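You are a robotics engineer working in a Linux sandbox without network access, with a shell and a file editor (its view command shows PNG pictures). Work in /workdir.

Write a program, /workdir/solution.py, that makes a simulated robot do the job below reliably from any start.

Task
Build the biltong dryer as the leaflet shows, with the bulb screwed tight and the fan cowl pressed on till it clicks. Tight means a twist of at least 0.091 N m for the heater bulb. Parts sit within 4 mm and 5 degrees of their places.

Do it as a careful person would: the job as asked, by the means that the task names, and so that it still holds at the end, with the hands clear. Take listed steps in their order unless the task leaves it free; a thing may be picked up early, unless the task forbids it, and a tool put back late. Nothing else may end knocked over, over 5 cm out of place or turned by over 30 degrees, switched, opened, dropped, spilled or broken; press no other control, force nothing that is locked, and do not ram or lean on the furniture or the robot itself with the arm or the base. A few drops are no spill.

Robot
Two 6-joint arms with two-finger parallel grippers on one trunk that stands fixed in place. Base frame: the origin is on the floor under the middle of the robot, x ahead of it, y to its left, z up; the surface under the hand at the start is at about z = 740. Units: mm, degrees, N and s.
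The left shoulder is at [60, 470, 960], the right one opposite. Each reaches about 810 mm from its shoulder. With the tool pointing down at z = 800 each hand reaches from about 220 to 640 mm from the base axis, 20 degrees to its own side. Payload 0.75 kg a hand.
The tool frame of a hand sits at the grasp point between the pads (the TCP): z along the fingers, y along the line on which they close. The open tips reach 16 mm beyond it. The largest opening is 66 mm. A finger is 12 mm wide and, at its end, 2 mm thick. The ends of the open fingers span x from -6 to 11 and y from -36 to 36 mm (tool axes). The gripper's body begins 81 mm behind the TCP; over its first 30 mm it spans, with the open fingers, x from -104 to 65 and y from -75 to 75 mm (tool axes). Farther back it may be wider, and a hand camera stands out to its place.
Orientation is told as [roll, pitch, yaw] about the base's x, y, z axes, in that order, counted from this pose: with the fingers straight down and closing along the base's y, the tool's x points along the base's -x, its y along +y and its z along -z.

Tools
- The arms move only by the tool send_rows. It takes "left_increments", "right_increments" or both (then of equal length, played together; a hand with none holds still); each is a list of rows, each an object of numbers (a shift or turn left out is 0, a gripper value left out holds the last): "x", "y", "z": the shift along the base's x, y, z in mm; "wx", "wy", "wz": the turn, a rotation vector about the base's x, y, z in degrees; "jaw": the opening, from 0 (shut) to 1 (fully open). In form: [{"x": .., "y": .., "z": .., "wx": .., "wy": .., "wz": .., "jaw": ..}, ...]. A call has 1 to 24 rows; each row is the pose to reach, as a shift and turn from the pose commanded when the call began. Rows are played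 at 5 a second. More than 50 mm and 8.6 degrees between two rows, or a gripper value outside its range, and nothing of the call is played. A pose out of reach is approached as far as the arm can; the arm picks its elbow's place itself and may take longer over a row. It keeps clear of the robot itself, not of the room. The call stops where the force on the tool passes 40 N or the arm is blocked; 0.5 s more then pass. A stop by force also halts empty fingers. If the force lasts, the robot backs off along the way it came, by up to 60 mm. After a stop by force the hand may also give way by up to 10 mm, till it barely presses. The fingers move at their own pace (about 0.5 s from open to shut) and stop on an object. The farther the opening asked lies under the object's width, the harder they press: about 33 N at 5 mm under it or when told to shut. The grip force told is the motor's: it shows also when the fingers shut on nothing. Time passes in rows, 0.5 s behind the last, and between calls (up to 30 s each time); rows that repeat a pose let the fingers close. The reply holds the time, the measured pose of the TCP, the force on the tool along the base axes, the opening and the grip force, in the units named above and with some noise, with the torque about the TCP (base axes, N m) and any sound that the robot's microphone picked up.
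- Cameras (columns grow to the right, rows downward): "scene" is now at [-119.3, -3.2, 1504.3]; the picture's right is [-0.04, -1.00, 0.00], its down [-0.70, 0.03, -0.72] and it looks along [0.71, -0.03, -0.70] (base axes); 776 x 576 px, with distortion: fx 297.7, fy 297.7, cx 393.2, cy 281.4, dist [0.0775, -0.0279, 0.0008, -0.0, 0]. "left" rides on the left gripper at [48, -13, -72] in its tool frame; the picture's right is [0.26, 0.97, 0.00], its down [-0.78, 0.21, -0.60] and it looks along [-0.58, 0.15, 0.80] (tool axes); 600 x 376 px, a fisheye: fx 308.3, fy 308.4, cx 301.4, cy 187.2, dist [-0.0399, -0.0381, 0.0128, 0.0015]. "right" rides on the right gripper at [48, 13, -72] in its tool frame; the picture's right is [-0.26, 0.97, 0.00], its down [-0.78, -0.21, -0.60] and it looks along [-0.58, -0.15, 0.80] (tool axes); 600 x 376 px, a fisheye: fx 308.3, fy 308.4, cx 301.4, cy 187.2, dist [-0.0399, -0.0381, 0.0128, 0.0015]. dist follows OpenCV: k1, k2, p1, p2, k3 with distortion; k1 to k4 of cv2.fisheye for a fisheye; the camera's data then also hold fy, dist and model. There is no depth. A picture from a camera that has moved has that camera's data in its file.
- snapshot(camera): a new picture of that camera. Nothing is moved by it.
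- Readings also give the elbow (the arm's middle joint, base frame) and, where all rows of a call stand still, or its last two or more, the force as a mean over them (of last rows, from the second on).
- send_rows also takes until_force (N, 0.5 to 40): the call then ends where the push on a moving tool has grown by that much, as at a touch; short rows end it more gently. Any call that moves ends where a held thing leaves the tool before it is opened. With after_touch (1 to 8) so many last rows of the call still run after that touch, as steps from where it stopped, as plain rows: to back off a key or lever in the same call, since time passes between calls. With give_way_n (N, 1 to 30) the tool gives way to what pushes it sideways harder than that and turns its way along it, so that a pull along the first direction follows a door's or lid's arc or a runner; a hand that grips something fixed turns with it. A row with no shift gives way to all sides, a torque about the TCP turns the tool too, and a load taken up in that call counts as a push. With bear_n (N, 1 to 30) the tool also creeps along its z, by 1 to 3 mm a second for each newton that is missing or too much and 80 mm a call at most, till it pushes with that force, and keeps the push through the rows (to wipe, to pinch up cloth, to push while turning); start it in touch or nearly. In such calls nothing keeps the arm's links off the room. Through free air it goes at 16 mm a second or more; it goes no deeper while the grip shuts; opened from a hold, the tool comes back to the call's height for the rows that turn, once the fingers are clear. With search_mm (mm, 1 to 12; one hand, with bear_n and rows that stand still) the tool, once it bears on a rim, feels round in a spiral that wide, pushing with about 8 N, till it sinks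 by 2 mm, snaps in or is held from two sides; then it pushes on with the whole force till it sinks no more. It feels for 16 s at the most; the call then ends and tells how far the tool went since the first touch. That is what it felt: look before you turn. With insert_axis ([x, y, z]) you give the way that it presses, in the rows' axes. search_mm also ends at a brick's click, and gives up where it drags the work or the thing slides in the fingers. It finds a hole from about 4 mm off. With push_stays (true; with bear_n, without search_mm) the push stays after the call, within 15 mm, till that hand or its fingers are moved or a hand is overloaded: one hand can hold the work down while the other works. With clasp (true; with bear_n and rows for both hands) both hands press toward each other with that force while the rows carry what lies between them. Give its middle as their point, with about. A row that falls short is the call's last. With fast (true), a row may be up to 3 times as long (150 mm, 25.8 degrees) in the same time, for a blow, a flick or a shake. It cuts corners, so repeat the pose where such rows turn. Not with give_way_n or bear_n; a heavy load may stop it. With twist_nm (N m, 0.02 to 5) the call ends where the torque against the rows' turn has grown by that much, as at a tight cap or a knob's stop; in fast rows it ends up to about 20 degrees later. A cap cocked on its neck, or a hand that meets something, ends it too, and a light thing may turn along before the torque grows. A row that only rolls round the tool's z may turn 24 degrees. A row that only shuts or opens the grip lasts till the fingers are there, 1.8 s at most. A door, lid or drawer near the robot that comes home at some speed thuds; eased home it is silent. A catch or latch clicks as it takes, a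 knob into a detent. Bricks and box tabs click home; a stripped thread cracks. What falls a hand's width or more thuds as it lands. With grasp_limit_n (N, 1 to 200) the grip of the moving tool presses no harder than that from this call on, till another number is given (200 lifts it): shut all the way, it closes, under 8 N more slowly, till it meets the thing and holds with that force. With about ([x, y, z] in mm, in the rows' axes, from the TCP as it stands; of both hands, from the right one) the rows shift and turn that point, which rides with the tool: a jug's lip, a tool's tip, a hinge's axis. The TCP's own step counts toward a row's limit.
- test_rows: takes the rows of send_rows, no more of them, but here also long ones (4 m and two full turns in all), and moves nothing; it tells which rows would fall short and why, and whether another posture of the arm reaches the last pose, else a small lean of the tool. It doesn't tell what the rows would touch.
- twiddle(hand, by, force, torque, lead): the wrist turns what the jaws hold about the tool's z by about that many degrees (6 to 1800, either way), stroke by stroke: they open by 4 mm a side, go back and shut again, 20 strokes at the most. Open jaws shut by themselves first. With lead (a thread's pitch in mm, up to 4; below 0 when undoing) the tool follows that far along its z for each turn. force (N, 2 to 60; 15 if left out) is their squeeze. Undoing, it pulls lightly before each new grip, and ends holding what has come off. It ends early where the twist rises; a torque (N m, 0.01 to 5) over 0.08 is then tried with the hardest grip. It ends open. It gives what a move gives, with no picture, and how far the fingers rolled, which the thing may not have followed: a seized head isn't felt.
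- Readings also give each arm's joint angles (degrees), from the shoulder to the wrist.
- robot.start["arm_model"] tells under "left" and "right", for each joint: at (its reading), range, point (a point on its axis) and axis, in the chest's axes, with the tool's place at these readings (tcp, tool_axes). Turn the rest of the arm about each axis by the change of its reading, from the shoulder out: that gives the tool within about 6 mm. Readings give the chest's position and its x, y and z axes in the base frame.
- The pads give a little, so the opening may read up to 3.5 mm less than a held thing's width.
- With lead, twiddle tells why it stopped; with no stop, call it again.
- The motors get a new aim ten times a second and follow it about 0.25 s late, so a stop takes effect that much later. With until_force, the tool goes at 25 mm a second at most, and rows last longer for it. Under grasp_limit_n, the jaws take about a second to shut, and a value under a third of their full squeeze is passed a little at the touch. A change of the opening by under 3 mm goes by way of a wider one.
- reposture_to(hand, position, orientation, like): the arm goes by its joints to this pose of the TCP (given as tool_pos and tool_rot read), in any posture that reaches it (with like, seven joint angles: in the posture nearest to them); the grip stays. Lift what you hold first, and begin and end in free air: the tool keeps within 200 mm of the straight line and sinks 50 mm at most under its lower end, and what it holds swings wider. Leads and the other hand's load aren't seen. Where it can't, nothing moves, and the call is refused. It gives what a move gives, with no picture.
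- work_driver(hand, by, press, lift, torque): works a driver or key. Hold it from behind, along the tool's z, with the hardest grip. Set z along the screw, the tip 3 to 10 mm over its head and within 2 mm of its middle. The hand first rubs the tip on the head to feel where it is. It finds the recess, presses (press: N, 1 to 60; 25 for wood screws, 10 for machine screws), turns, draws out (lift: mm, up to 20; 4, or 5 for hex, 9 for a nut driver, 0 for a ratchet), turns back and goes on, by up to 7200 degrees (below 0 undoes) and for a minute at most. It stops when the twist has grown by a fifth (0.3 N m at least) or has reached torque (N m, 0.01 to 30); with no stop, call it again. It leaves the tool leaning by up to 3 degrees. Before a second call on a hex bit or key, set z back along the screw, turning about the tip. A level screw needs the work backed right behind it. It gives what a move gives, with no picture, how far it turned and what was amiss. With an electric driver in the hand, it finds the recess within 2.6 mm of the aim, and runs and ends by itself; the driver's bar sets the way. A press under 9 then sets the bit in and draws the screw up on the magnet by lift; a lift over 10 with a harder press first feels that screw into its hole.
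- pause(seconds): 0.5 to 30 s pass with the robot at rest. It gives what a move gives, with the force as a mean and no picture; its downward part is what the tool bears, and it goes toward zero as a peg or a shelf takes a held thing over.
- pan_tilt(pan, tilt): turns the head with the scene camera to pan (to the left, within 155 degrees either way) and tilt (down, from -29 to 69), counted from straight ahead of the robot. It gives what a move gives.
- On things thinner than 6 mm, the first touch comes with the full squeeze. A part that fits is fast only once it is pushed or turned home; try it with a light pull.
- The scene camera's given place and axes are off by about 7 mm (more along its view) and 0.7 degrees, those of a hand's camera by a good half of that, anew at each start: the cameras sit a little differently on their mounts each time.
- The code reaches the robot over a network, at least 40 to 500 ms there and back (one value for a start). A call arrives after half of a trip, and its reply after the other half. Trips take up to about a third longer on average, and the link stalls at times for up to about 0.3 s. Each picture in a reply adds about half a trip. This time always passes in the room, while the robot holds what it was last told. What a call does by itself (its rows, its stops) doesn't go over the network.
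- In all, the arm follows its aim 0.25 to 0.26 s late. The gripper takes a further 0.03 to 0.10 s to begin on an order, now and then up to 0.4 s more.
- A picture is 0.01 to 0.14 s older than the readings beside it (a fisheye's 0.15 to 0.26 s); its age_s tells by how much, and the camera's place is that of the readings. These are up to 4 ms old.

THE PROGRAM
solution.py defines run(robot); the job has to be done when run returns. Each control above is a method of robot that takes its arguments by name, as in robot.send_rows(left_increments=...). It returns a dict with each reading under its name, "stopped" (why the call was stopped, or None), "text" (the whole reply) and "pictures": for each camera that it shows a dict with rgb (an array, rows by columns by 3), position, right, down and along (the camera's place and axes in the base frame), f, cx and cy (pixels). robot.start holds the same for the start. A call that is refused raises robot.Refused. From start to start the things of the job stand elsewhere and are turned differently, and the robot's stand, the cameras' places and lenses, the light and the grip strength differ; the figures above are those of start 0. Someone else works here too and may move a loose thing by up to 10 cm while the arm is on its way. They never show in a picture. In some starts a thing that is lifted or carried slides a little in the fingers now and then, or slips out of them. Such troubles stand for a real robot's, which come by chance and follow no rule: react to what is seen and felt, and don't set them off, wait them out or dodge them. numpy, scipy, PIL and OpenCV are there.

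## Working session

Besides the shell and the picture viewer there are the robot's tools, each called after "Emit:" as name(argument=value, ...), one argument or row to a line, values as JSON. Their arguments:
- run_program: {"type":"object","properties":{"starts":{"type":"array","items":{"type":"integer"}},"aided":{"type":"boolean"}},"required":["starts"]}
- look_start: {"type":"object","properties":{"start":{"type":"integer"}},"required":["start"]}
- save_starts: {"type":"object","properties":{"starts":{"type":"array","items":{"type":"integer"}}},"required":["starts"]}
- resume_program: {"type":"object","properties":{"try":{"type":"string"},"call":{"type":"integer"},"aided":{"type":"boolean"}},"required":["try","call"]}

Start 0 reads:
clock: 0.0
left_tool_pos: [289.9, -8.4, 1043.8]
left_tool_rot: [0.8, 0.4, -0.1]
left_ft_force: [-1.9, 3.1, -0.9]
left_ft_torque: [-0.12, -0.04, 0.03]
left_finger_gap: 66.5
left_grasp_force: 0.1
left_joint angles: [64.3, 46.9, 0.0, 19.1, 0.1, 114.9, 64.2]
left_elbow: [170.4, 234.9, 1119.4]
right_tool_pos: [413.1, -367.4, 1046.1]
right_tool_rot: [-0.3, 0.5, 0.1]
right_ft_force: [0.1, -0.6, 0.5]
right_ft_torque: [0.02, 0.04, 0.01]
right_finger_gap: 66.1
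right_grasp_force: 0.0
right_joint angles: [16.3, 2.0, 0.0, 90.3, -0.1, 88.3, 16.1]
right_elbow: [125.6, -448.5, 1258.9]
chest position: [0.0, 0.1, 959.9]
chest axes: [[1.0, -0.0002, 0.0], [0.0002, 1.0, 0.0], [0.0, 0.0, 1.0]]
head pan, tilt: [-2.2, 44.4]
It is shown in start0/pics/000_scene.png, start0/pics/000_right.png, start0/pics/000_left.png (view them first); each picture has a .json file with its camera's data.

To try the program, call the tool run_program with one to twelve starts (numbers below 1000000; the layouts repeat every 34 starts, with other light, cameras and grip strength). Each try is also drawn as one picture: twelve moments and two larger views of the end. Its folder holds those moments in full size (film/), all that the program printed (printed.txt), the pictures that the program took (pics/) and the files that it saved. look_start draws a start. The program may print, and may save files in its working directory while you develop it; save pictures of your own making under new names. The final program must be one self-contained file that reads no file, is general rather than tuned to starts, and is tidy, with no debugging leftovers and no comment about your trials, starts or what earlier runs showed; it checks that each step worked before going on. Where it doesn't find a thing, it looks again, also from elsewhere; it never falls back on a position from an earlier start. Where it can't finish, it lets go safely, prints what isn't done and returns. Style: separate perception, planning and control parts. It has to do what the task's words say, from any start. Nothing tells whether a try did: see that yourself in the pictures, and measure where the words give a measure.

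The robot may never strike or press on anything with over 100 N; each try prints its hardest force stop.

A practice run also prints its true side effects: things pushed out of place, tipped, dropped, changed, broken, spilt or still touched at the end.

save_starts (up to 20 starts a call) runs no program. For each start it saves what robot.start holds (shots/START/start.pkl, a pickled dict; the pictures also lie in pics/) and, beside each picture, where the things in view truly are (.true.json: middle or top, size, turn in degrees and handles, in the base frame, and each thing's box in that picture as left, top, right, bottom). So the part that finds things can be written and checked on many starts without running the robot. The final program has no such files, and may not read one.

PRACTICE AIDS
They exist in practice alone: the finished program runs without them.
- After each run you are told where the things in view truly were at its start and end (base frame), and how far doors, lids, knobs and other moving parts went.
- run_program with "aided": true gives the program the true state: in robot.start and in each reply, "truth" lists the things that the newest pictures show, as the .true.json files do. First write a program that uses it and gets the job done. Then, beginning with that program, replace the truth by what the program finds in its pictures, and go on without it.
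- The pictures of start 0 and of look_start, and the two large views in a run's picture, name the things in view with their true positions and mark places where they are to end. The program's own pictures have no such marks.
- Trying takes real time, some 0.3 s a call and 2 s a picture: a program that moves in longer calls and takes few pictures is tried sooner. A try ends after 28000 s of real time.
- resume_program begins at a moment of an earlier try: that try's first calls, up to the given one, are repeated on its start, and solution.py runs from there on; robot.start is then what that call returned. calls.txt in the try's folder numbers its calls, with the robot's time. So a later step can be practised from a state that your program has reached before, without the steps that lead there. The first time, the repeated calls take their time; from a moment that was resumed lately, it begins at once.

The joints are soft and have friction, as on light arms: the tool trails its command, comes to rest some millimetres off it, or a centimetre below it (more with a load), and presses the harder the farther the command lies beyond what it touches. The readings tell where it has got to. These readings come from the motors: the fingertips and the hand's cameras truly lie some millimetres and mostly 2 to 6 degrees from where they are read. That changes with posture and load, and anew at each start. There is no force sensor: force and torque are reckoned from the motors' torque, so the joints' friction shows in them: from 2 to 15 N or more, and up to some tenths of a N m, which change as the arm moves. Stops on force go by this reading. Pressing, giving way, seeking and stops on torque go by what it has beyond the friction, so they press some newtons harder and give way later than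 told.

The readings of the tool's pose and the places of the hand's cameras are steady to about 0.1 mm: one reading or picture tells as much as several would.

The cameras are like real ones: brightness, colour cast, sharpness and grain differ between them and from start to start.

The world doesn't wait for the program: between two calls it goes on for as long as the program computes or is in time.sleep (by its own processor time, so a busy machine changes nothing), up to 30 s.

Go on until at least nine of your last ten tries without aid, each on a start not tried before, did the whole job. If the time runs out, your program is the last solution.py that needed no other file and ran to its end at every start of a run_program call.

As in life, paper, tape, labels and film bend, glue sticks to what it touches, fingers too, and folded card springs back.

View /workdir/start0/pics/000_scene.png

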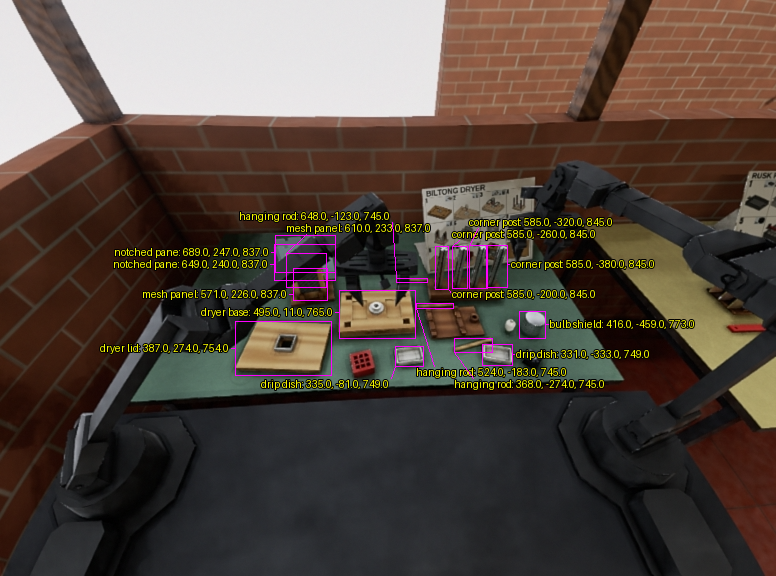

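View /workdir/start0/pics/000_right.png

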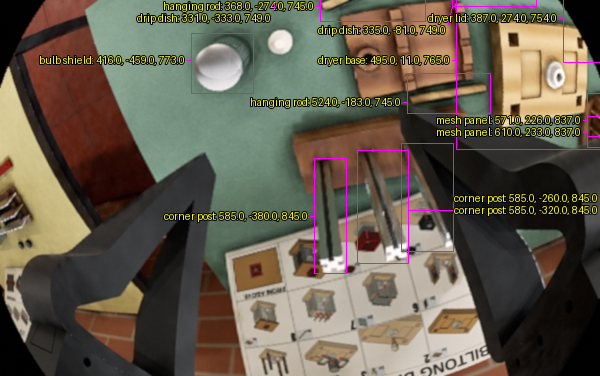

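View /workdir/start0/pics/000_left.png

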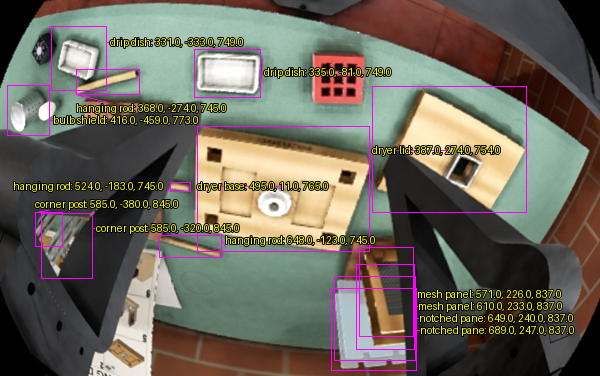

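```bash
cd /workdir; ls -laR . | head -50; for f in start0/pics/*.json; do echo $f; cat $f; echo; done; nproc; free -g; python3 -V
```

```text
.:
total 16
drwxr-xr-x  4 agent agent 4096 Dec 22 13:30 .
drwxr-xr-x 22 root  root  4096 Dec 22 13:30 ..
drwxr-xr-x  2 agent agent 4096 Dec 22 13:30 pics
drwxr-xr-x  3 agent agent 4096 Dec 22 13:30 start0

./pics:
total 8
drwxr-xr-x 2 agent agent 4096 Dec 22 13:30 .
drwxr-xr-x 4 agent agent 4096 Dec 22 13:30 ..

./start0:
total 12
drwxr-xr-x 3 agent agent 4096 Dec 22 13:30 .
drwxr-xr-x 4 agent agent 4096 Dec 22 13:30 ..
drwxr-xr-x 2 agent agent 4096 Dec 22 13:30 pics

./start0/pics:
total 1180
drwxr-xr-x 2 agent agent   4096 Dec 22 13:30 .
drwxr-xr-x 3 agent agent   4096 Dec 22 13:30 ..
-rw-r--r-- 1 agent agent    273 Jan  1  1970 000_left.json
-rw-r--r-- 1 agent agent 326901 Jan  1  1970 000_left.png
-rw-r--r-- 1 agent agent    275 Jan  1  1970 000_right.json
-rw-r--r-- 1 agent agent 314063 Jan  1  1970 000_right.png
-rw-r--r-- 1 agent agent    271 Jan  1  1970 000_scene.json
-rw-r--r-- 1 agent agent 543572 Jan  1  1970 000_scene.png
start0/pics/000_left.json
{"position": [241.4, -21.7, 1116.1], "right": [-0.2524, 0.9675, 0.0148], "down": [0.7804, 0.1946, 0.5942], "along": [0.5721, 0.1616, -0.8041], "f": 308.3, "cx": 301.4, "cy": 187.2, "fy": 308.4, "dist": [-0.0399, -0.0381, 0.0128, 0.0015], "model": "fisheye", "age_s": 0.244}
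start0/pics/000_right.json
{"position": [364.9, -353.5, 1119.2], "right": [0.255, 0.9669, -0.0062], "down": [0.7811, -0.2022, 0.5908], "along": [0.5701, -0.1555, -0.8067], "f": 308.3, "cx": 301.4, "cy": 187.2, "fy": 308.4, "dist": [-0.0399, -0.0381, 0.0128, 0.0015], "model": "fisheye", "age_s": 0.193}
start0/pics/000_scene.json
{"position": [-119.3, -3.2, 1504.3], "right": [-0.0378, -0.9993, 0.0], "down": [-0.6986, 0.0264, -0.7151], "along": [0.7146, -0.027, -0.6991], "f": 297.7, "cx": 393.2, "cy": 281.4, "fy": 297.7, "dist": [0.0775, -0.0279, 0.0008, -0.0, 0], "model": "radial", "age_s": 0.09}
2
               total        used        free      shared  buff/cache   available
Mem:               3           0           3           0           0           3
Swap:              0           0           0
Python 3.13.15
```

Emit:
save_starts(
  starts=[0,1,2,3,4,5,6,7,8,9,10,11,12,13,14,15,16,17,18,19],
)

```text
shots/0: start.pkl, pics/000_scene.true.json, pics/000_right.true.json, pics/000_left.true.json
shots/1: start.pkl, pics/000_scene.true.json, pics/000_right.true.json, pics/000_left.true.json
shots/2: start.pkl, pics/000_scene.true.json, pics/000_right.true.json, pics/000_left.true.json
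shots/3: start.pkl, pics/000_scene.true.json, pics/000_right.true.json, pics/000_left.true.json
shots/4: start.pkl, pics/000_scene.true.json, pics/000_right.true.json, pics/000_left.true.json
shots/5: start.pkl, pics/000_scene.true.json, pics/000_right.true.json, pics/000_left.true.json
shots/6: start.pkl, pics/000_scene.true.json, pics/000_right.true.json, pics/000_left.true.json
shots/7: start.pkl, pics/000_scene.true.json, pics/000_right.true.json, pics/000_left.true.json
shots/8: start.pkl, pics/000_scene.true.json, pics/000_right.true.json, pics/000_left.true.json
shots/9: start.pkl, pics/000_scene.true.json, pics/000_right.true.json, pics/000_left.true.json
shots/10: start.pkl, pics/000_scene.true.json, pics/000_right.true.json, pics/000_left.true.json
shots/11: start.pkl, pics/000_scene.true.json, pics/000_right.true.json, pics/000_left.true.json
shots/12: start.pkl, pics/000_scene.true.json, pics/000_right.true.json, pics/000_left.true.json
shots/13: start.pkl, pics/000_scene.true.json, pics/000_right.true.json, pics/000_left.true.json
shots/14: start.pkl, pics/000_scene.true.json, pics/000_right.true.json, pics/000_left.true.json
shots/15: start.pkl, pics/000_scene.true.json, pics/000_right.true.json, pics/000_left.true.json
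shots/16: start.pkl, pics/000_scene.true.json, pics/000_right.true.json, pics/000_left.true.json
shots/17: start.pkl, pics/000_scene.true.json, pics/000_right.true.json, pics/000_left.true.json
shots/18: start.pkl, pics/000_scene.true.json, pics/000_right.true.json, pics/000_left.true.json
shots/19: start.pkl, pics/000_scene.true.json, pics/000_right.true.json, pics/000_left.true.json
```

```bash
cd /workdir; ls -R shots/0; cat shots/0/pics/*scene*.true.json; pip list 2>/dev/null
```

```text
shots/0:
pics
start.pkl

shots/0/pics:
000_left.json
000_left.png
000_left.true.json
000_right.json
000_right.png
000_right.true.json
000_scene.json
000_scene.png
000_scene.true.json
{"time_s": 0.0, "things": [{"name": "dryer base", "centre": [495.0, 11.0, 765.0], "size": [230.0, 160.0, 50.0], "yaw": -88.0, "tilt": 0, "foot_top_z": [740.0, 790.0], "box": [339, 290, 415, 338]}, {"name": "corner post", "centre": [585.0, -200.0, 845.0], "size": [20.0, 20.0, 190.0], "yaw": -90.0, "tilt": 0, "foot_top_z": [750.0, 940.0], "box": [435, 246, 448, 289]}, {"name": "corner post", "centre": [585.0, -260.0, 845.0], "size": [20.0, 20.0, 190.0], "yaw": -90.0, "tilt": 0, "foot_top_z": [750.0, 940.0], "box": [452, 246, 467, 288]}, {"name": "corner post", "centre": [585.0, -320.0, 845.0], "size": [20.0, 20.0, 190.0], "yaw": -90.0, "tilt": 0, "foot_top_z": [750.0, 940.0], "box": [469, 245, 487, 288]}, {"name": "corner post", "centre": [585.0, -380.0, 845.0], "size": [20.0, 20.0, 190.0], "yaw": -90.0, "tilt": 0, "foot_top_z": [750.0, 940.0], "box": [486, 245, 507, 287]}, {"name": "notched pane", "centre": [649.0, 240.0, 837.0], "size": [168.0, 4.0, 166.0], "yaw": -80.0, "tilt": 0, "foot_top_z": [754.0, 919.0], "box": [274, 244, 335, 280]}, {"name": "mesh panel", "centre": [571.0, 226.0, 837.0], "size":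 [98.0, 4.0, 166.0], "yaw": -80.0, "tilt": 0, "foot_top_z": [754.0, 919.0], "box": [293, 268, 327, 300]}, {"name": "notched pane", "centre": [689.0, 247.0, 837.0], "size": [168.0, 4.0, 166.0], "yaw": -80.0, "tilt": 0, "foot_top_z": [754.0, 919.0], "box": [275, 235, 335, 272]}, {"name": "mesh panel", "centre": [610.0, 233.0, 837.0], "size": [98.0, 4.0, 166.0], "yaw": -80.0, "tilt": 0, "foot_top_z": [754.0, 919.0], "box": [286, 253, 326, 287]}, {"name": "hanging rod", "centre": [648.0, -123.0, 745.0], "size": [122.0, 10.0, 10.0], "yaw": 85.0, "tilt": 0, "foot_top_z": [740.0, 750.0], "box": [396, 278, 427, 282]}, {"name": "hanging rod", "centre": [524.0, -183.0, 745.0], "size": [122.0, 10.0, 10.0], "yaw": 92.0, "tilt": 99, "foot_top_z": [739.0, 751.0], "box": [416, 303, 453, 308]}, {"name": "hanging rod", "centre": [368.0, -274.0, 745.0], "size": [122.0, 10.0, 10.0], "yaw": 105.0, "tilt": 137, "foot_top_z": [738.0, 752.0], "box": [454, 338, 492, 352]}, {"name": "bulb shield", "centre": [416.0, -459.0, 773.0], "size": [54.0, 54.0, 66.0], "yaw": -170.0, "tilt": 0, "foot_top_z": [740.0, 806.0], "box": [519, 311, 545, 338]}, {"name": "drip dish", "centre": [335.0, -81.0, 749.0], "size": [46.0, 76.0, 18.0], "yaw": -174.0, "tilt": 0, "foot_top_z": [740.0, 758.0], "box": [395, 346, 423, 366]}, {"name": "drip dish", "centre": [331.0, -333.0, 749.0], "size": [46.0, 76.0, 18.0], "yaw": -14.0, "tilt": 0, "foot_top_z": [740.0, 758.0], "box": [482, 344, 512, 365]}, {"name": "dryer lid", "centre": [387.0, 274.0, 754.0], "size": [226.0, 156.0, 29.0], "yaw": -95.0, "tilt": 0, "foot_top_z": [740.0, 769.0], "box": [235, 321, 331, 375]}]}
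```

```bash
cd /workdir; python3 -c "
import pickle, json, numpy as np
d=pickle.load(open('shots/0/start.pkl','rb'))
for k,v in d.items():
    if k=='pictures':
        for c,p in v.items(): print(c,{a:(b.shape if a=='rgb' else b) for a,b in p.items()})
    else: print(k,':',v)
for c in ['left','right']:
    for t in json.load(open(f'shots/0/pics/000_{c}.true.json'))['things']: print(c,t)
import cv2, scipy; print(cv2.__version__, scipy.__version__, np.__version__)
"; python3 -c "import matplotlib" ; python3 -c "import torch"; python3 -c "import sklearn"; which gcc g++ cc; python3 -c "help('modules')" 2>/dev/null | head -100
```

```text
stopped : None
text : clock: 0.0
left_tool_pos: [289.9, -8.4, 1043.8]
left_tool_rot: [0.8, 0.4, -0.1]
left_ft_force: [-1.9, 3.1, -0.9]
left_ft_torque: [-0.12, -0.04, 0.03]
left_finger_gap: 66.5
left_grasp_force: 0.1
left_joint angles: [64.3, 46.9, 0.0, 19.1, 0.1, 114.9, 64.2]
left_elbow: [170.4, 234.9, 1119.4]
right_tool_pos: [413.1, -367.4, 1046.1]
right_tool_rot: [-0.3, 0.5, 0.1]
right_ft_force: [0.1, -0.6, 0.5]
right_ft_torque: [0.02, 0.04, 0.01]
right_finger_gap: 66.1
right_grasp_force: 0.0
right_joint angles: [16.3, 2.0, 0.0, 90.3, -0.1, 88.3, 16.1]
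right_elbow: [125.6, -448.5, 1258.9]
chest position: [0.0, 0.1, 959.9]
chest axes: [[1.0, -0.0002, 0.0], [0.0002, 1.0, 0.0], [0.0, 0.0, 1.0]]
head pan, tilt: [-2.2, 44.4]
clock : 0.0
left_tool_pos : [289.9, -8.4, 1043.8]
left_tool_rot : [0.8, 0.4, -0.1]
left_ft_force : [-1.9, 3.1, -0.9]
left_ft_torque : [-0.12, -0.04, 0.03]
left_finger_gap : 66.5
left_grasp_force : 0.1
left_joint angles : [64.3, 46.9, 0.0, 19.1, 0.1, 114.9, 64.2]
left_elbow : [170.4, 234.9, 1119.4]
right_tool_pos : [413.1, -367.4, 1046.1]
right_tool_rot : [-0.3, 0.5, 0.1]
right_ft_force : [0.1, -0.6, 0.5]
right_ft_torque : [0.02, 0.04, 0.01]
right_finger_gap : 66.1
right_grasp_force : 0.0
right_joint angles : [16.3, 2.0, 0.0, 90.3, -0.1, 88.3, 16.1]
right_elbow : [125.6, -448.5, 1258.9]
chest position : [0.0, 0.1, 959.9]
chest axes : [[1.0, -0.0002, 0.0], [0.0002, 1.0, 0.0], [0.0, 0.0, 1.0]]
head pan, tilt : [-2.2, 44.4]
scene {'position': array([-119.3,   -3.2, 1504.3]), 'right': array([-0.0378, -0.9993,  0.    ]), 'down': array([-0.6986,  0.0264, -0.7151]), 'along': array([ 0.7146, -0.027 , -0.6991]), 'f': 297.7, 'cx': 393.2, 'cy': 281.4, 'fy': 297.7, 'dist': array([ 0.0775, -0.0279,  0.0008, -0.    ,  0.    ]), 'model': 'radial', 'age_s': 0.09, 'rgb': (576, 776, 3)}
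right {'position': array([ 364.9, -353.5, 1119.2]), 'right': array([ 0.255 ,  0.9669, -0.0062]), 'down': array([ 0.7811, -0.2022,  0.5908]), 'along': array([ 0.5701, -0.1555, -0.8067]), 'f': 308.3, 'cx': 301.4, 'cy': 187.2, 'fy': 308.4, 'dist': array([-0.0399, -0.0381,  0.0128,  0.0015]), 'model': 'fisheye', 'age_s': 0.193, 'rgb': (376, 600, 3)}
left {'position': array([ 241.4,  -21.7, 1116.1]), 'right': array([-0.2524,  0.9675,  0.0148]), 'down': array([0.7804, 0.1946, 0.5942]), 'along': array([ 0.5721,  0.1616, -0.8041]), 'f': 308.3, 'cx': 301.4, 'cy': 187.2, 'fy': 308.4, 'dist': array([-0.0399, -0.0381,  0.0128,  0.0015]), 'model': 'fisheye', 'age_s': 0.244, 'rgb': (376, 600, 3)}
arm_model : {'left': {'at': [64.31, 46.91, 0.0, 19.07, 0.06, 114.91, 64.16], 'range': [[-175.0, 175.0], [-104.0, 70.0], [0.0, 0.0], [2.0, 178.0], [-175.0, 175.0], [-105.0, 126.0], [-175.0, 175.0]], 'point': [[60.0, 470.0, -48.0], [60.0, 470.0, 0.0], [60.0, 470.0, 0.0], [172.6, 235.9, 161.5], [251.8, 71.3, 242.9], [291.4, -11.0, 283.6], [290.6, -9.6, 178.9]], 'axis': [[0.0, 0.0, -1.0], [0.9012, 0.4334, 0.0], [0.0, 0.0, 0.0], [0.9012, 0.4334, 0.0], [-0.3959, 0.8231, -0.4071], [0.9014, 0.433, -0.001], [0.0075, -0.0135, 0.9999]], 'slides': [False, False, False, False, False, False, False], 'tcp': [289.9, -8.3, 83.9], 'tool_axes': [[-1.0, 0.0023, 0.0068], [0.0024, 0.9999, 0.0134], [-0.0067, 0.0135, -0.9999]]}, 'right': {'at': [16.25, 1.97, 0.0, 90.28, -0.09, 88.34, 16.08], 'range': [[-175.0, 175.0], [-104.0, 70.0], [0.0, 0.0], [2.0, 178.0], [-175.0, 175.0], [-105.0, 126.0], [-175.0, 175.0]], 'point': [[60.0, -470.0, -48.1], [60.0, -470.0, 0.0], [60.0, -470.0, 0.0], [127.1, -450.4, 297.8], [318.9, -394.5, 289.9], [414.8, -366.5, 286.0], [413.8, -367.0, 181.2]], 'axis': [[0.0, 0.0, 1.0], [-0.2799, 0.96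, 0.0], [0.0, 0.0, 0.0], [-0.2799, 0.96, 0.0], [0.9593, 0.2797, -0.0393], [-0.28, 0.96, -0.0015], [-0.0096, -0.0044, -0.9999]], 'slides': [False, False, False, False, False, False, False], 'tcp': [413.0, -367.4, 86.2], 'tool_axes': [[-1.0, -0.0023, 0.0088], [-0.0023, 1.0, -0.0044], [-0.0088, -0.0044, -1.0]]}}
left {'name': 'dryer base', 'centre': [495.0, 11.0, 765.0], 'size': [230.0, 160.0, 50.0], 'yaw': -88.0, 'tilt': 0, 'foot_top_z': [740.0, 790.0], 'box': [197, 126, 369, 251]}
left {'name': 'corner post', 'centre': [585.0, -200.0, 845.0], 'size': [20.0, 20.0, 190.0], 'yaw': -90.0, 'tilt': 0, 'foot_top_z': [750.0, 940.0]}
left {'name': 'corner post', 'centre': [585.0, -260.0, 845.0], 'size': [20.0, 20.0, 190.0], 'yaw': -90.0, 'tilt': 0, 'foot_top_z': [750.0, 940.0]}
left {'name': 'corner post', 'centre': [585.0, -320.0, 845.0], 'size': [20.0, 20.0, 190.0], 'yaw': -90.0, 'tilt': 0, 'foot_top_z': [750.0, 940.0], 'box': [41, 213, 92, 278]}
left {'name': 'corner post', 'centre': [585.0, -380.0, 845.0], 'size': [20.0, 20.0, 190.0], 'yaw': -90.0, 'tilt': 0, 'foot_top_z': [750.0, 940.0], 'box': [35, 212, 62, 246]}
left {'name': 'notched pane', 'centre': [649.0, 240.0, 837.0], 'size': [168.0, 4.0, 166.0], 'yaw': -80.0, 'tilt': 0, 'foot_top_z': [754.0, 919.0], 'box': [334, 276, 415, 360]}
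left {'name': 'mesh panel', 'centre': [571.0, 226.0, 837.0], 'size': [98.0, 4.0, 166.0], 'yaw': -80.0, 'tilt': 0, 'foot_top_z': [754.0, 919.0], 'box': [359, 247, 413, 336]}
left {'name': 'notched pane', 'centre': [689.0, 247.0, 837.0], 'size': [168.0, 4.0, 166.0], 'yaw': -80.0, 'tilt': 0, 'foot_top_z': [754.0, 919.0], 'box': [331, 288, 416, 370]}
left {'name': 'mesh panel', 'centre': [610.0, 233.0, 837.0], 'size': [98.0, 4.0, 166.0], 'yaw': -80.0, 'tilt': 0, 'foot_top_z': [754.0, 919.0], 'box': [356, 264, 414, 349]}
left {'name': 'hanging rod', 'centre': [648.0, -123.0, 745.0], 'size': [122.0, 10.0, 10.0], 'yaw': 85.0, 'tilt': 0, 'foot_top_z': [740.0, 750.0], 'box': [159, 235, 221, 257]}
left {'name': 'hanging rod', 'centre': [524.0, -183.0, 745.0], 'size': [122.0, 10.0, 10.0], 'yaw': 92.0, 'tilt': 99, 'foot_top_z': [739.0, 751.0], 'box': [170, 182, 190, 191]}
left {'name': 'hanging rod', 'centre': [368.0, -274.0, 745.0], 'size': [122.0, 10.0, 10.0], 'yaw': 105.0, 'tilt': 137, 'foot_top_z': [738.0, 752.0], 'box': [76, 69, 139, 94]}
left {'name': 'bulb shield', 'centre': [416.0, -459.0, 773.0], 'size': [54.0, 54.0, 66.0], 'yaw': -170.0, 'tilt': 0, 'foot_top_z': [740.0, 806.0], 'box': [7, 85, 49, 135]}
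left {'name': 'drip dish', 'centre': [335.0, -81.0, 749.0], 'size': [46.0, 76.0, 18.0], 'yaw': -174.0, 'tilt': 0, 'foot_top_z': [740.0, 758.0], 'box': [194, 49, 260, 97]}
left {'name': 'drip dish', 'centre': [331.0, -333.0, 749.0], 'size': [46.0, 76.0, 18.0], 'yaw': -14.0, 'tilt': 0, 'foot_top_z': [740.0, 758.0], 'box': [51, 26, 106, 90]}
left {'name': 'dryer lid', 'centre': [387.0, 274.0, 754.0], 'size': [226.0, 156.0, 29.0], 'yaw': -95.0, 'tilt': 0, 'foot_top_z': [740.0, 769.0], 'box': [372, 86, 526, 212]}
right {'name': 'dryer base', 'centre': [495.0, 11.0, 765.0], 'size': [230.0, 160.0, 50.0], 'yaw': -88.0, 'tilt': 0, 'foot_top_z': [740.0, 790.0], 'box': [456, -33, 613, 149]}
right {'name': 'corner post', 'centre': [585.0, -200.0, 845.0], 'size': [20.0, 20.0, 190.0], 'yaw': -90.0, 'tilt': 0, 'foot_top_z': [750.0, 940.0]}
right {'name': 'corner post', 'centre': [585.0, -260.0, 845.0], 'size': [20.0, 20.0, 190.0], 'yaw': -90.0, 'tilt': 0, 'foot_top_z': [750.0, 940.0], 'box': [401, 143, 453, 251]}
right {'name': 'corner post', 'centre': [585.0, -320.0, 845.0], 'size': [20.0, 20.0, 190.0], 'yaw': -90.0, 'tilt': 0, 'foot_top_z': [750.0, 940.0], 'box': [357, 150, 408, 263]}
right {'name': 'corner post', 'centre': [585.0, -380.0, 845.0], 'size': [20.0, 20.0, 190.0], 'yaw': -90.0, 'tilt': 0, 'foot_top_z': [750.0, 940.0], 'box': [314, 158, 346, 273]}
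right {'name': 'notched pane', 'centre': [649.0, 240.0, 837.0], 'size': [168.0, 4.0, 166.0], 'yaw': -80.0, 'tilt': 0, 'foot_top_z': [754.0, 919.0]}
right {'name': 'mesh panel', 'centre': [571.0, 226.0, 837.0], 'size': [98.0, 4.0, 166.0], 'yaw': -80.0, 'tilt': 0, 'foot_top_z': [754.0, 919.0], 'box': [587, 93, 619, 136]}
right {'name': 'notched pane', 'centre': [689.0, 247.0, 837.0], 'size': [168.0, 4.0, 166.0], 'yaw': -80.0, 'tilt': 0, 'foot_top_z': [754.0, 919.0]}
right {'name': 'mesh panel', 'centre': [610.0, 233.0, 837.0], 'size': [98.0, 4.0, 166.0], 'yaw': -80.0, 'tilt': 0, 'foot_top_z': [754.0, 919.0], 'box': [587, 116, 620, 147]}
right {'name': 'hanging rod', 'centre': [648.0, -123.0, 745.0], 'size': [122.0, 10.0, 10.0], 'yaw': 85.0, 'tilt': 0, 'foot_top_z': [740.0, 750.0]}
right {'name': 'hanging rod', 'centre': [524.0, -183.0, 745.0], 'size': [122.0, 10.0, 10.0], 'yaw': 92.0, 'tilt': 99, 'foot_top_z': [739.0, 751.0], 'box': [407, 73, 490, 113]}
right {'name': 'hanging rod', 'centre': [368.0, -274.0, 745.0], 'size': [122.0, 10.0, 10.0], 'yaw': 105.0, 'tilt': 137, 'foot_top_z': [738.0, 752.0], 'box': [320, -40, 425, 21]}
right {'name': 'bulb shield', 'centre': [416.0, -459.0, 773.0], 'size': [54.0, 54.0, 66.0], 'yaw': -170.0, 'tilt': 0, 'foot_top_z': [740.0, 806.0], 'box': [191, 33, 253, 93]}
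right {'name': 'drip dish', 'centre': [335.0, -81.0, 749.0], 'size': [46.0, 76.0, 18.0], 'yaw': -174.0, 'tilt': 0, 'foot_top_z': [740.0, 758.0], 'box': [452, -69, 536, 6]}
right {'name': 'drip dish', 'centre': [331.0, -333.0, 749.0], 'size': [46.0, 76.0, 18.0], 'yaw': -14.0, 'tilt': 0, 'foot_top_z': [740.0, 758.0], 'box': [277, -49, 351, -13]}
right {'name': 'dryer lid', 'centre': [387.0, 274.0, 754.0], 'size': [226.0, 156.0, 29.0], 'yaw': -95.0, 'tilt': 0, 'foot_top_z': [740.0, 769.0], 'box': [563, -9, 604, 62]}
4.12.0 1.16.1 2.3.5

Please wait a moment while I gather a list of all available modules...

OpenGL              _stat               fcntl               readline
PIL                 _statistics         filecmp             reprlib
__future__          _string             fileinput           resource
__hello__           _strptime           fnmatch             rlcompleter
__phello__          _struct             fractions           robot_link
_abc                _suggestions        fsspec              runpy
_aix_support        _symtable           ftplib              sched
_android_support    _sysconfig          functools           scipy
_apple_support      _sysconfigdata__linux_x86_64-linux-gnu gc                  secrets
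_ast                _testbuffer         genericpath         select
_asyncio            _testcapi           getopt              selectors
_bisect             _testclinic         getpass             shelve
_blake2             _testclinic_limited gettext             shlex
_bz2                _testexternalinspection glfw                shutil
_codecs             _testimportmultiple glob                signal
_codecs_cn          _testinternalcapi   graphlib            site
_codecs_hk          _testlimitedcapi    grp                 smtplib
_codecs_iso2022     _testmultiphase     gzip                socket
_codecs_jp          _testsinglephase    hashlib             socketserver
_codecs_kr          _thread             heapq               sqlite3
_codecs_tw          _threading_local    hmac                sre_compile
_collections        _tokenize           html                sre_constants
_collections_abc    _tracemalloc        http                sre_parse
_colorize           _typing             idlelib             ssl
_compat_pickle      _uuid               imaplib             stat
_compression        _warnings           importlib           statistics
_contextvars        _weakref            importlib_resources string
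_csv                _weakrefset         inspect             stringprep
_ctypes             _xxtestfuzz         io                  struct
_ctypes_test        _zoneinfo           ipaddress           subprocess
_curses             abc                 itertools           symtable
_curses_panel       absl                json                sys
_datetime           antigravity         keyword             sysconfig
_dbm                argparse            linecache           syslog
_decimal            array               locale              tabnanny
_elementtree        ast                 logging             tarfile
_functools          asyncio             lzma                tempfile
_gdbm               atexit              mailbox             termios
_hashlib            base64              marshal             test
_heapq              bdb                 math                textwrap
_imp                binascii            mimetypes           this
_interpchannels     bisect              mmap                threading
_interpqueues       builtins            modulefinder        time
_interpreters       bz2                 mujoco              timeit
_io                 cProfile            multiprocessing     tkinter
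_ios_support        calendar            netrc               token
_json               cmath               ntpath              tokenize
_locale             cmd                 nturl2path          tomllib
_lsprof             code                numbers             trace
_lzma               codecs              numpy               traceback
_markupbase         codeop              opcode              tracemalloc
_md5                collections         operator            tty
_multibytecodec     colorsys            optparse            turtle
_multiprocessing    compileall          os                  turtledemo
_opcode             concurrent          pathlib             types
_opcode_metadata    configparser        pdb                 typing
_operator           contextlib          pickle              typing_extensions
_osx_support        contextvars         pickletools         unicodedata
_pickle             copy                pkgutil             unittest
_posixshmem         copyreg             platform            urllib
_posixsubprocess    csv                 plistlib            uuid
_py_abc             ctypes              poplib              venv
_pydatetime         curses              posix               warnings
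_pydecimal          cv2                 posixpath           wave
_pyio               dataclasses         pprint              weakref
_pylong             datetime            profile             webbrowser
_pyrepl             dbm                 pstats              wsgiref
_queue              decimal             pty                 xml
_random             difflib             pwd                 xmlrpc
_sha1               dis                 py_compile          xxlimited
_sha2               doctest             pyclbr              xxlimited_35
_sha3               email               pydoc               xxsubtype
_signal             encodings           pydoc_data          zipapp
_sitebuiltins       ensurepip           pyexpat             zipfile
_socket             enum                queue               zipimport
_sqlite3            errno               quopri              zipp
_sre                etils               random              zlib
_ssl                faulthandler        re                  zoneinfo

Enter any module name to get more help.  Or, type "modules spam" to search
for modules whose name or summary contain the string "spam".
Traceback (most recent call last):
  File "<string>", line 1, in <module>
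    import matplotlib
ModuleNotFoundError: No module named 'matplotlib'
Traceback (most recent call last):
  File "<string>", line 1, in <module>
    import torch
ModuleNotFoundError: No module named 'torch'
Traceback (most recent call last):
  File "<string>", line 1, in <module>
    import sklearn
ModuleNotFoundError: No module named 'sklearn'
which: no gcc in (/usr/local/sbin:/usr/local/bin:/usr/sbin:/usr/bin:/sbin:/bin)
which: no g++ in (/usr/local/sbin:/usr/local/bin:/usr/sbin:/usr/bin:/sbin:/bin)
which: no cc in (/usr/local/sbin:/usr/local/bin:/usr/sbin:/usr/bin:/sbin:/bin)
```

Emit:
save_starts(
  starts=[20,21,22,23,24,25,26,27,28,29,30,31,32,33,34,35],
)

```text
shots/20: start.pkl, pics/000_scene.true.json, pics/000_right.true.json, pics/000_left.true.json
shots/21: start.pkl, pics/000_scene.true.json, pics/000_right.true.json, pics/000_left.true.json
shots/22: start.pkl, pics/000_scene.true.json, pics/000_right.true.json, pics/000_left.true.json
shots/23: start.pkl, pics/000_scene.true.json, pics/000_right.true.json, pics/000_left.true.json
shots/24: start.pkl, pics/000_scene.true.json, pics/000_right.true.json, pics/000_left.true.json
shots/25: start.pkl, pics/000_scene.true.json, pics/000_right.true.json, pics/000_left.true.json
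shots/26: start.pkl, pics/000_scene.true.json, pics/000_right.true.json, pics/000_left.true.json
shots/27: start.pkl, pics/000_scene.true.json, pics/000_right.true.json, pics/000_left.true.json
shots/28: start.pkl, pics/000_scene.true.json, pics/000_right.true.json, pics/000_left.true.json
shots/29: start.pkl, pics/000_scene.true.json, pics/000_right.true.json, pics/000_left.true.json
shots/30: start.pkl, pics/000_scene.true.json, pics/000_right.true.json, pics/000_left.true.json
shots/31: start.pkl, pics/000_scene.true.json, pics/000_right.true.json, pics/000_left.true.json
shots/32: start.pkl, pics/000_scene.true.json, pics/000_right.true.json, pics/000_left.true.json
shots/33: start.pkl, pics/000_scene.true.json, pics/000_right.true.json, pics/000_left.true.json
shots/34: start.pkl, pics/000_scene.true.json, pics/000_right.true.json, pics/000_left.true.json
shots/35: start.pkl, pics/000_scene.true.json, pics/000_right.true.json, pics/000_left.true.json
```

```bash
cd /workdir; mkdir -p tools view; cat > tools/mont.py <<'E'
import sys, cv2, numpy as np
def montage(ims, cols, out, labels=None):
    h=max(i.shape[0] for i in ims); w=max(i.shape[1] for i in ims)
    rows=(len(ims)+cols-1)//cols
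    M=np.zeros((rows*h,cols*w,3),np.uint8)
    for k,i in enumerate(ims):
        i=i.copy()
        if i.ndim==2: i=cv2.cvtColor(i,cv2.COLOR_GRAY2BGR)
        if labels: cv2.putText(i,str(labels[k]),(3,14),0,0.5,(0,255,255),1)
        M[k//cols*h:k//cols*h+i.shape[0],k%cols*w:k%cols*w+i.shape[1]]=i
    cv2.imwrite(out,M)
E
python3 -c "
import sys; sys.path.insert(0,'tools')
from mont import *
for j in range(3):
  ims=[cv2.resize(cv2.imread(f'shots/{s}/pics/000_scene.png')[150:420,130:650],None,fx=1.25,fy=1.25,interpolation=cv2.INTER_CUBIC) for s in range(j*12,j*12+12)]
  montage(ims,3,f'view/m{j}.png',list(range(j*12,j*12+12)))
"
```

```text
(no output)
```

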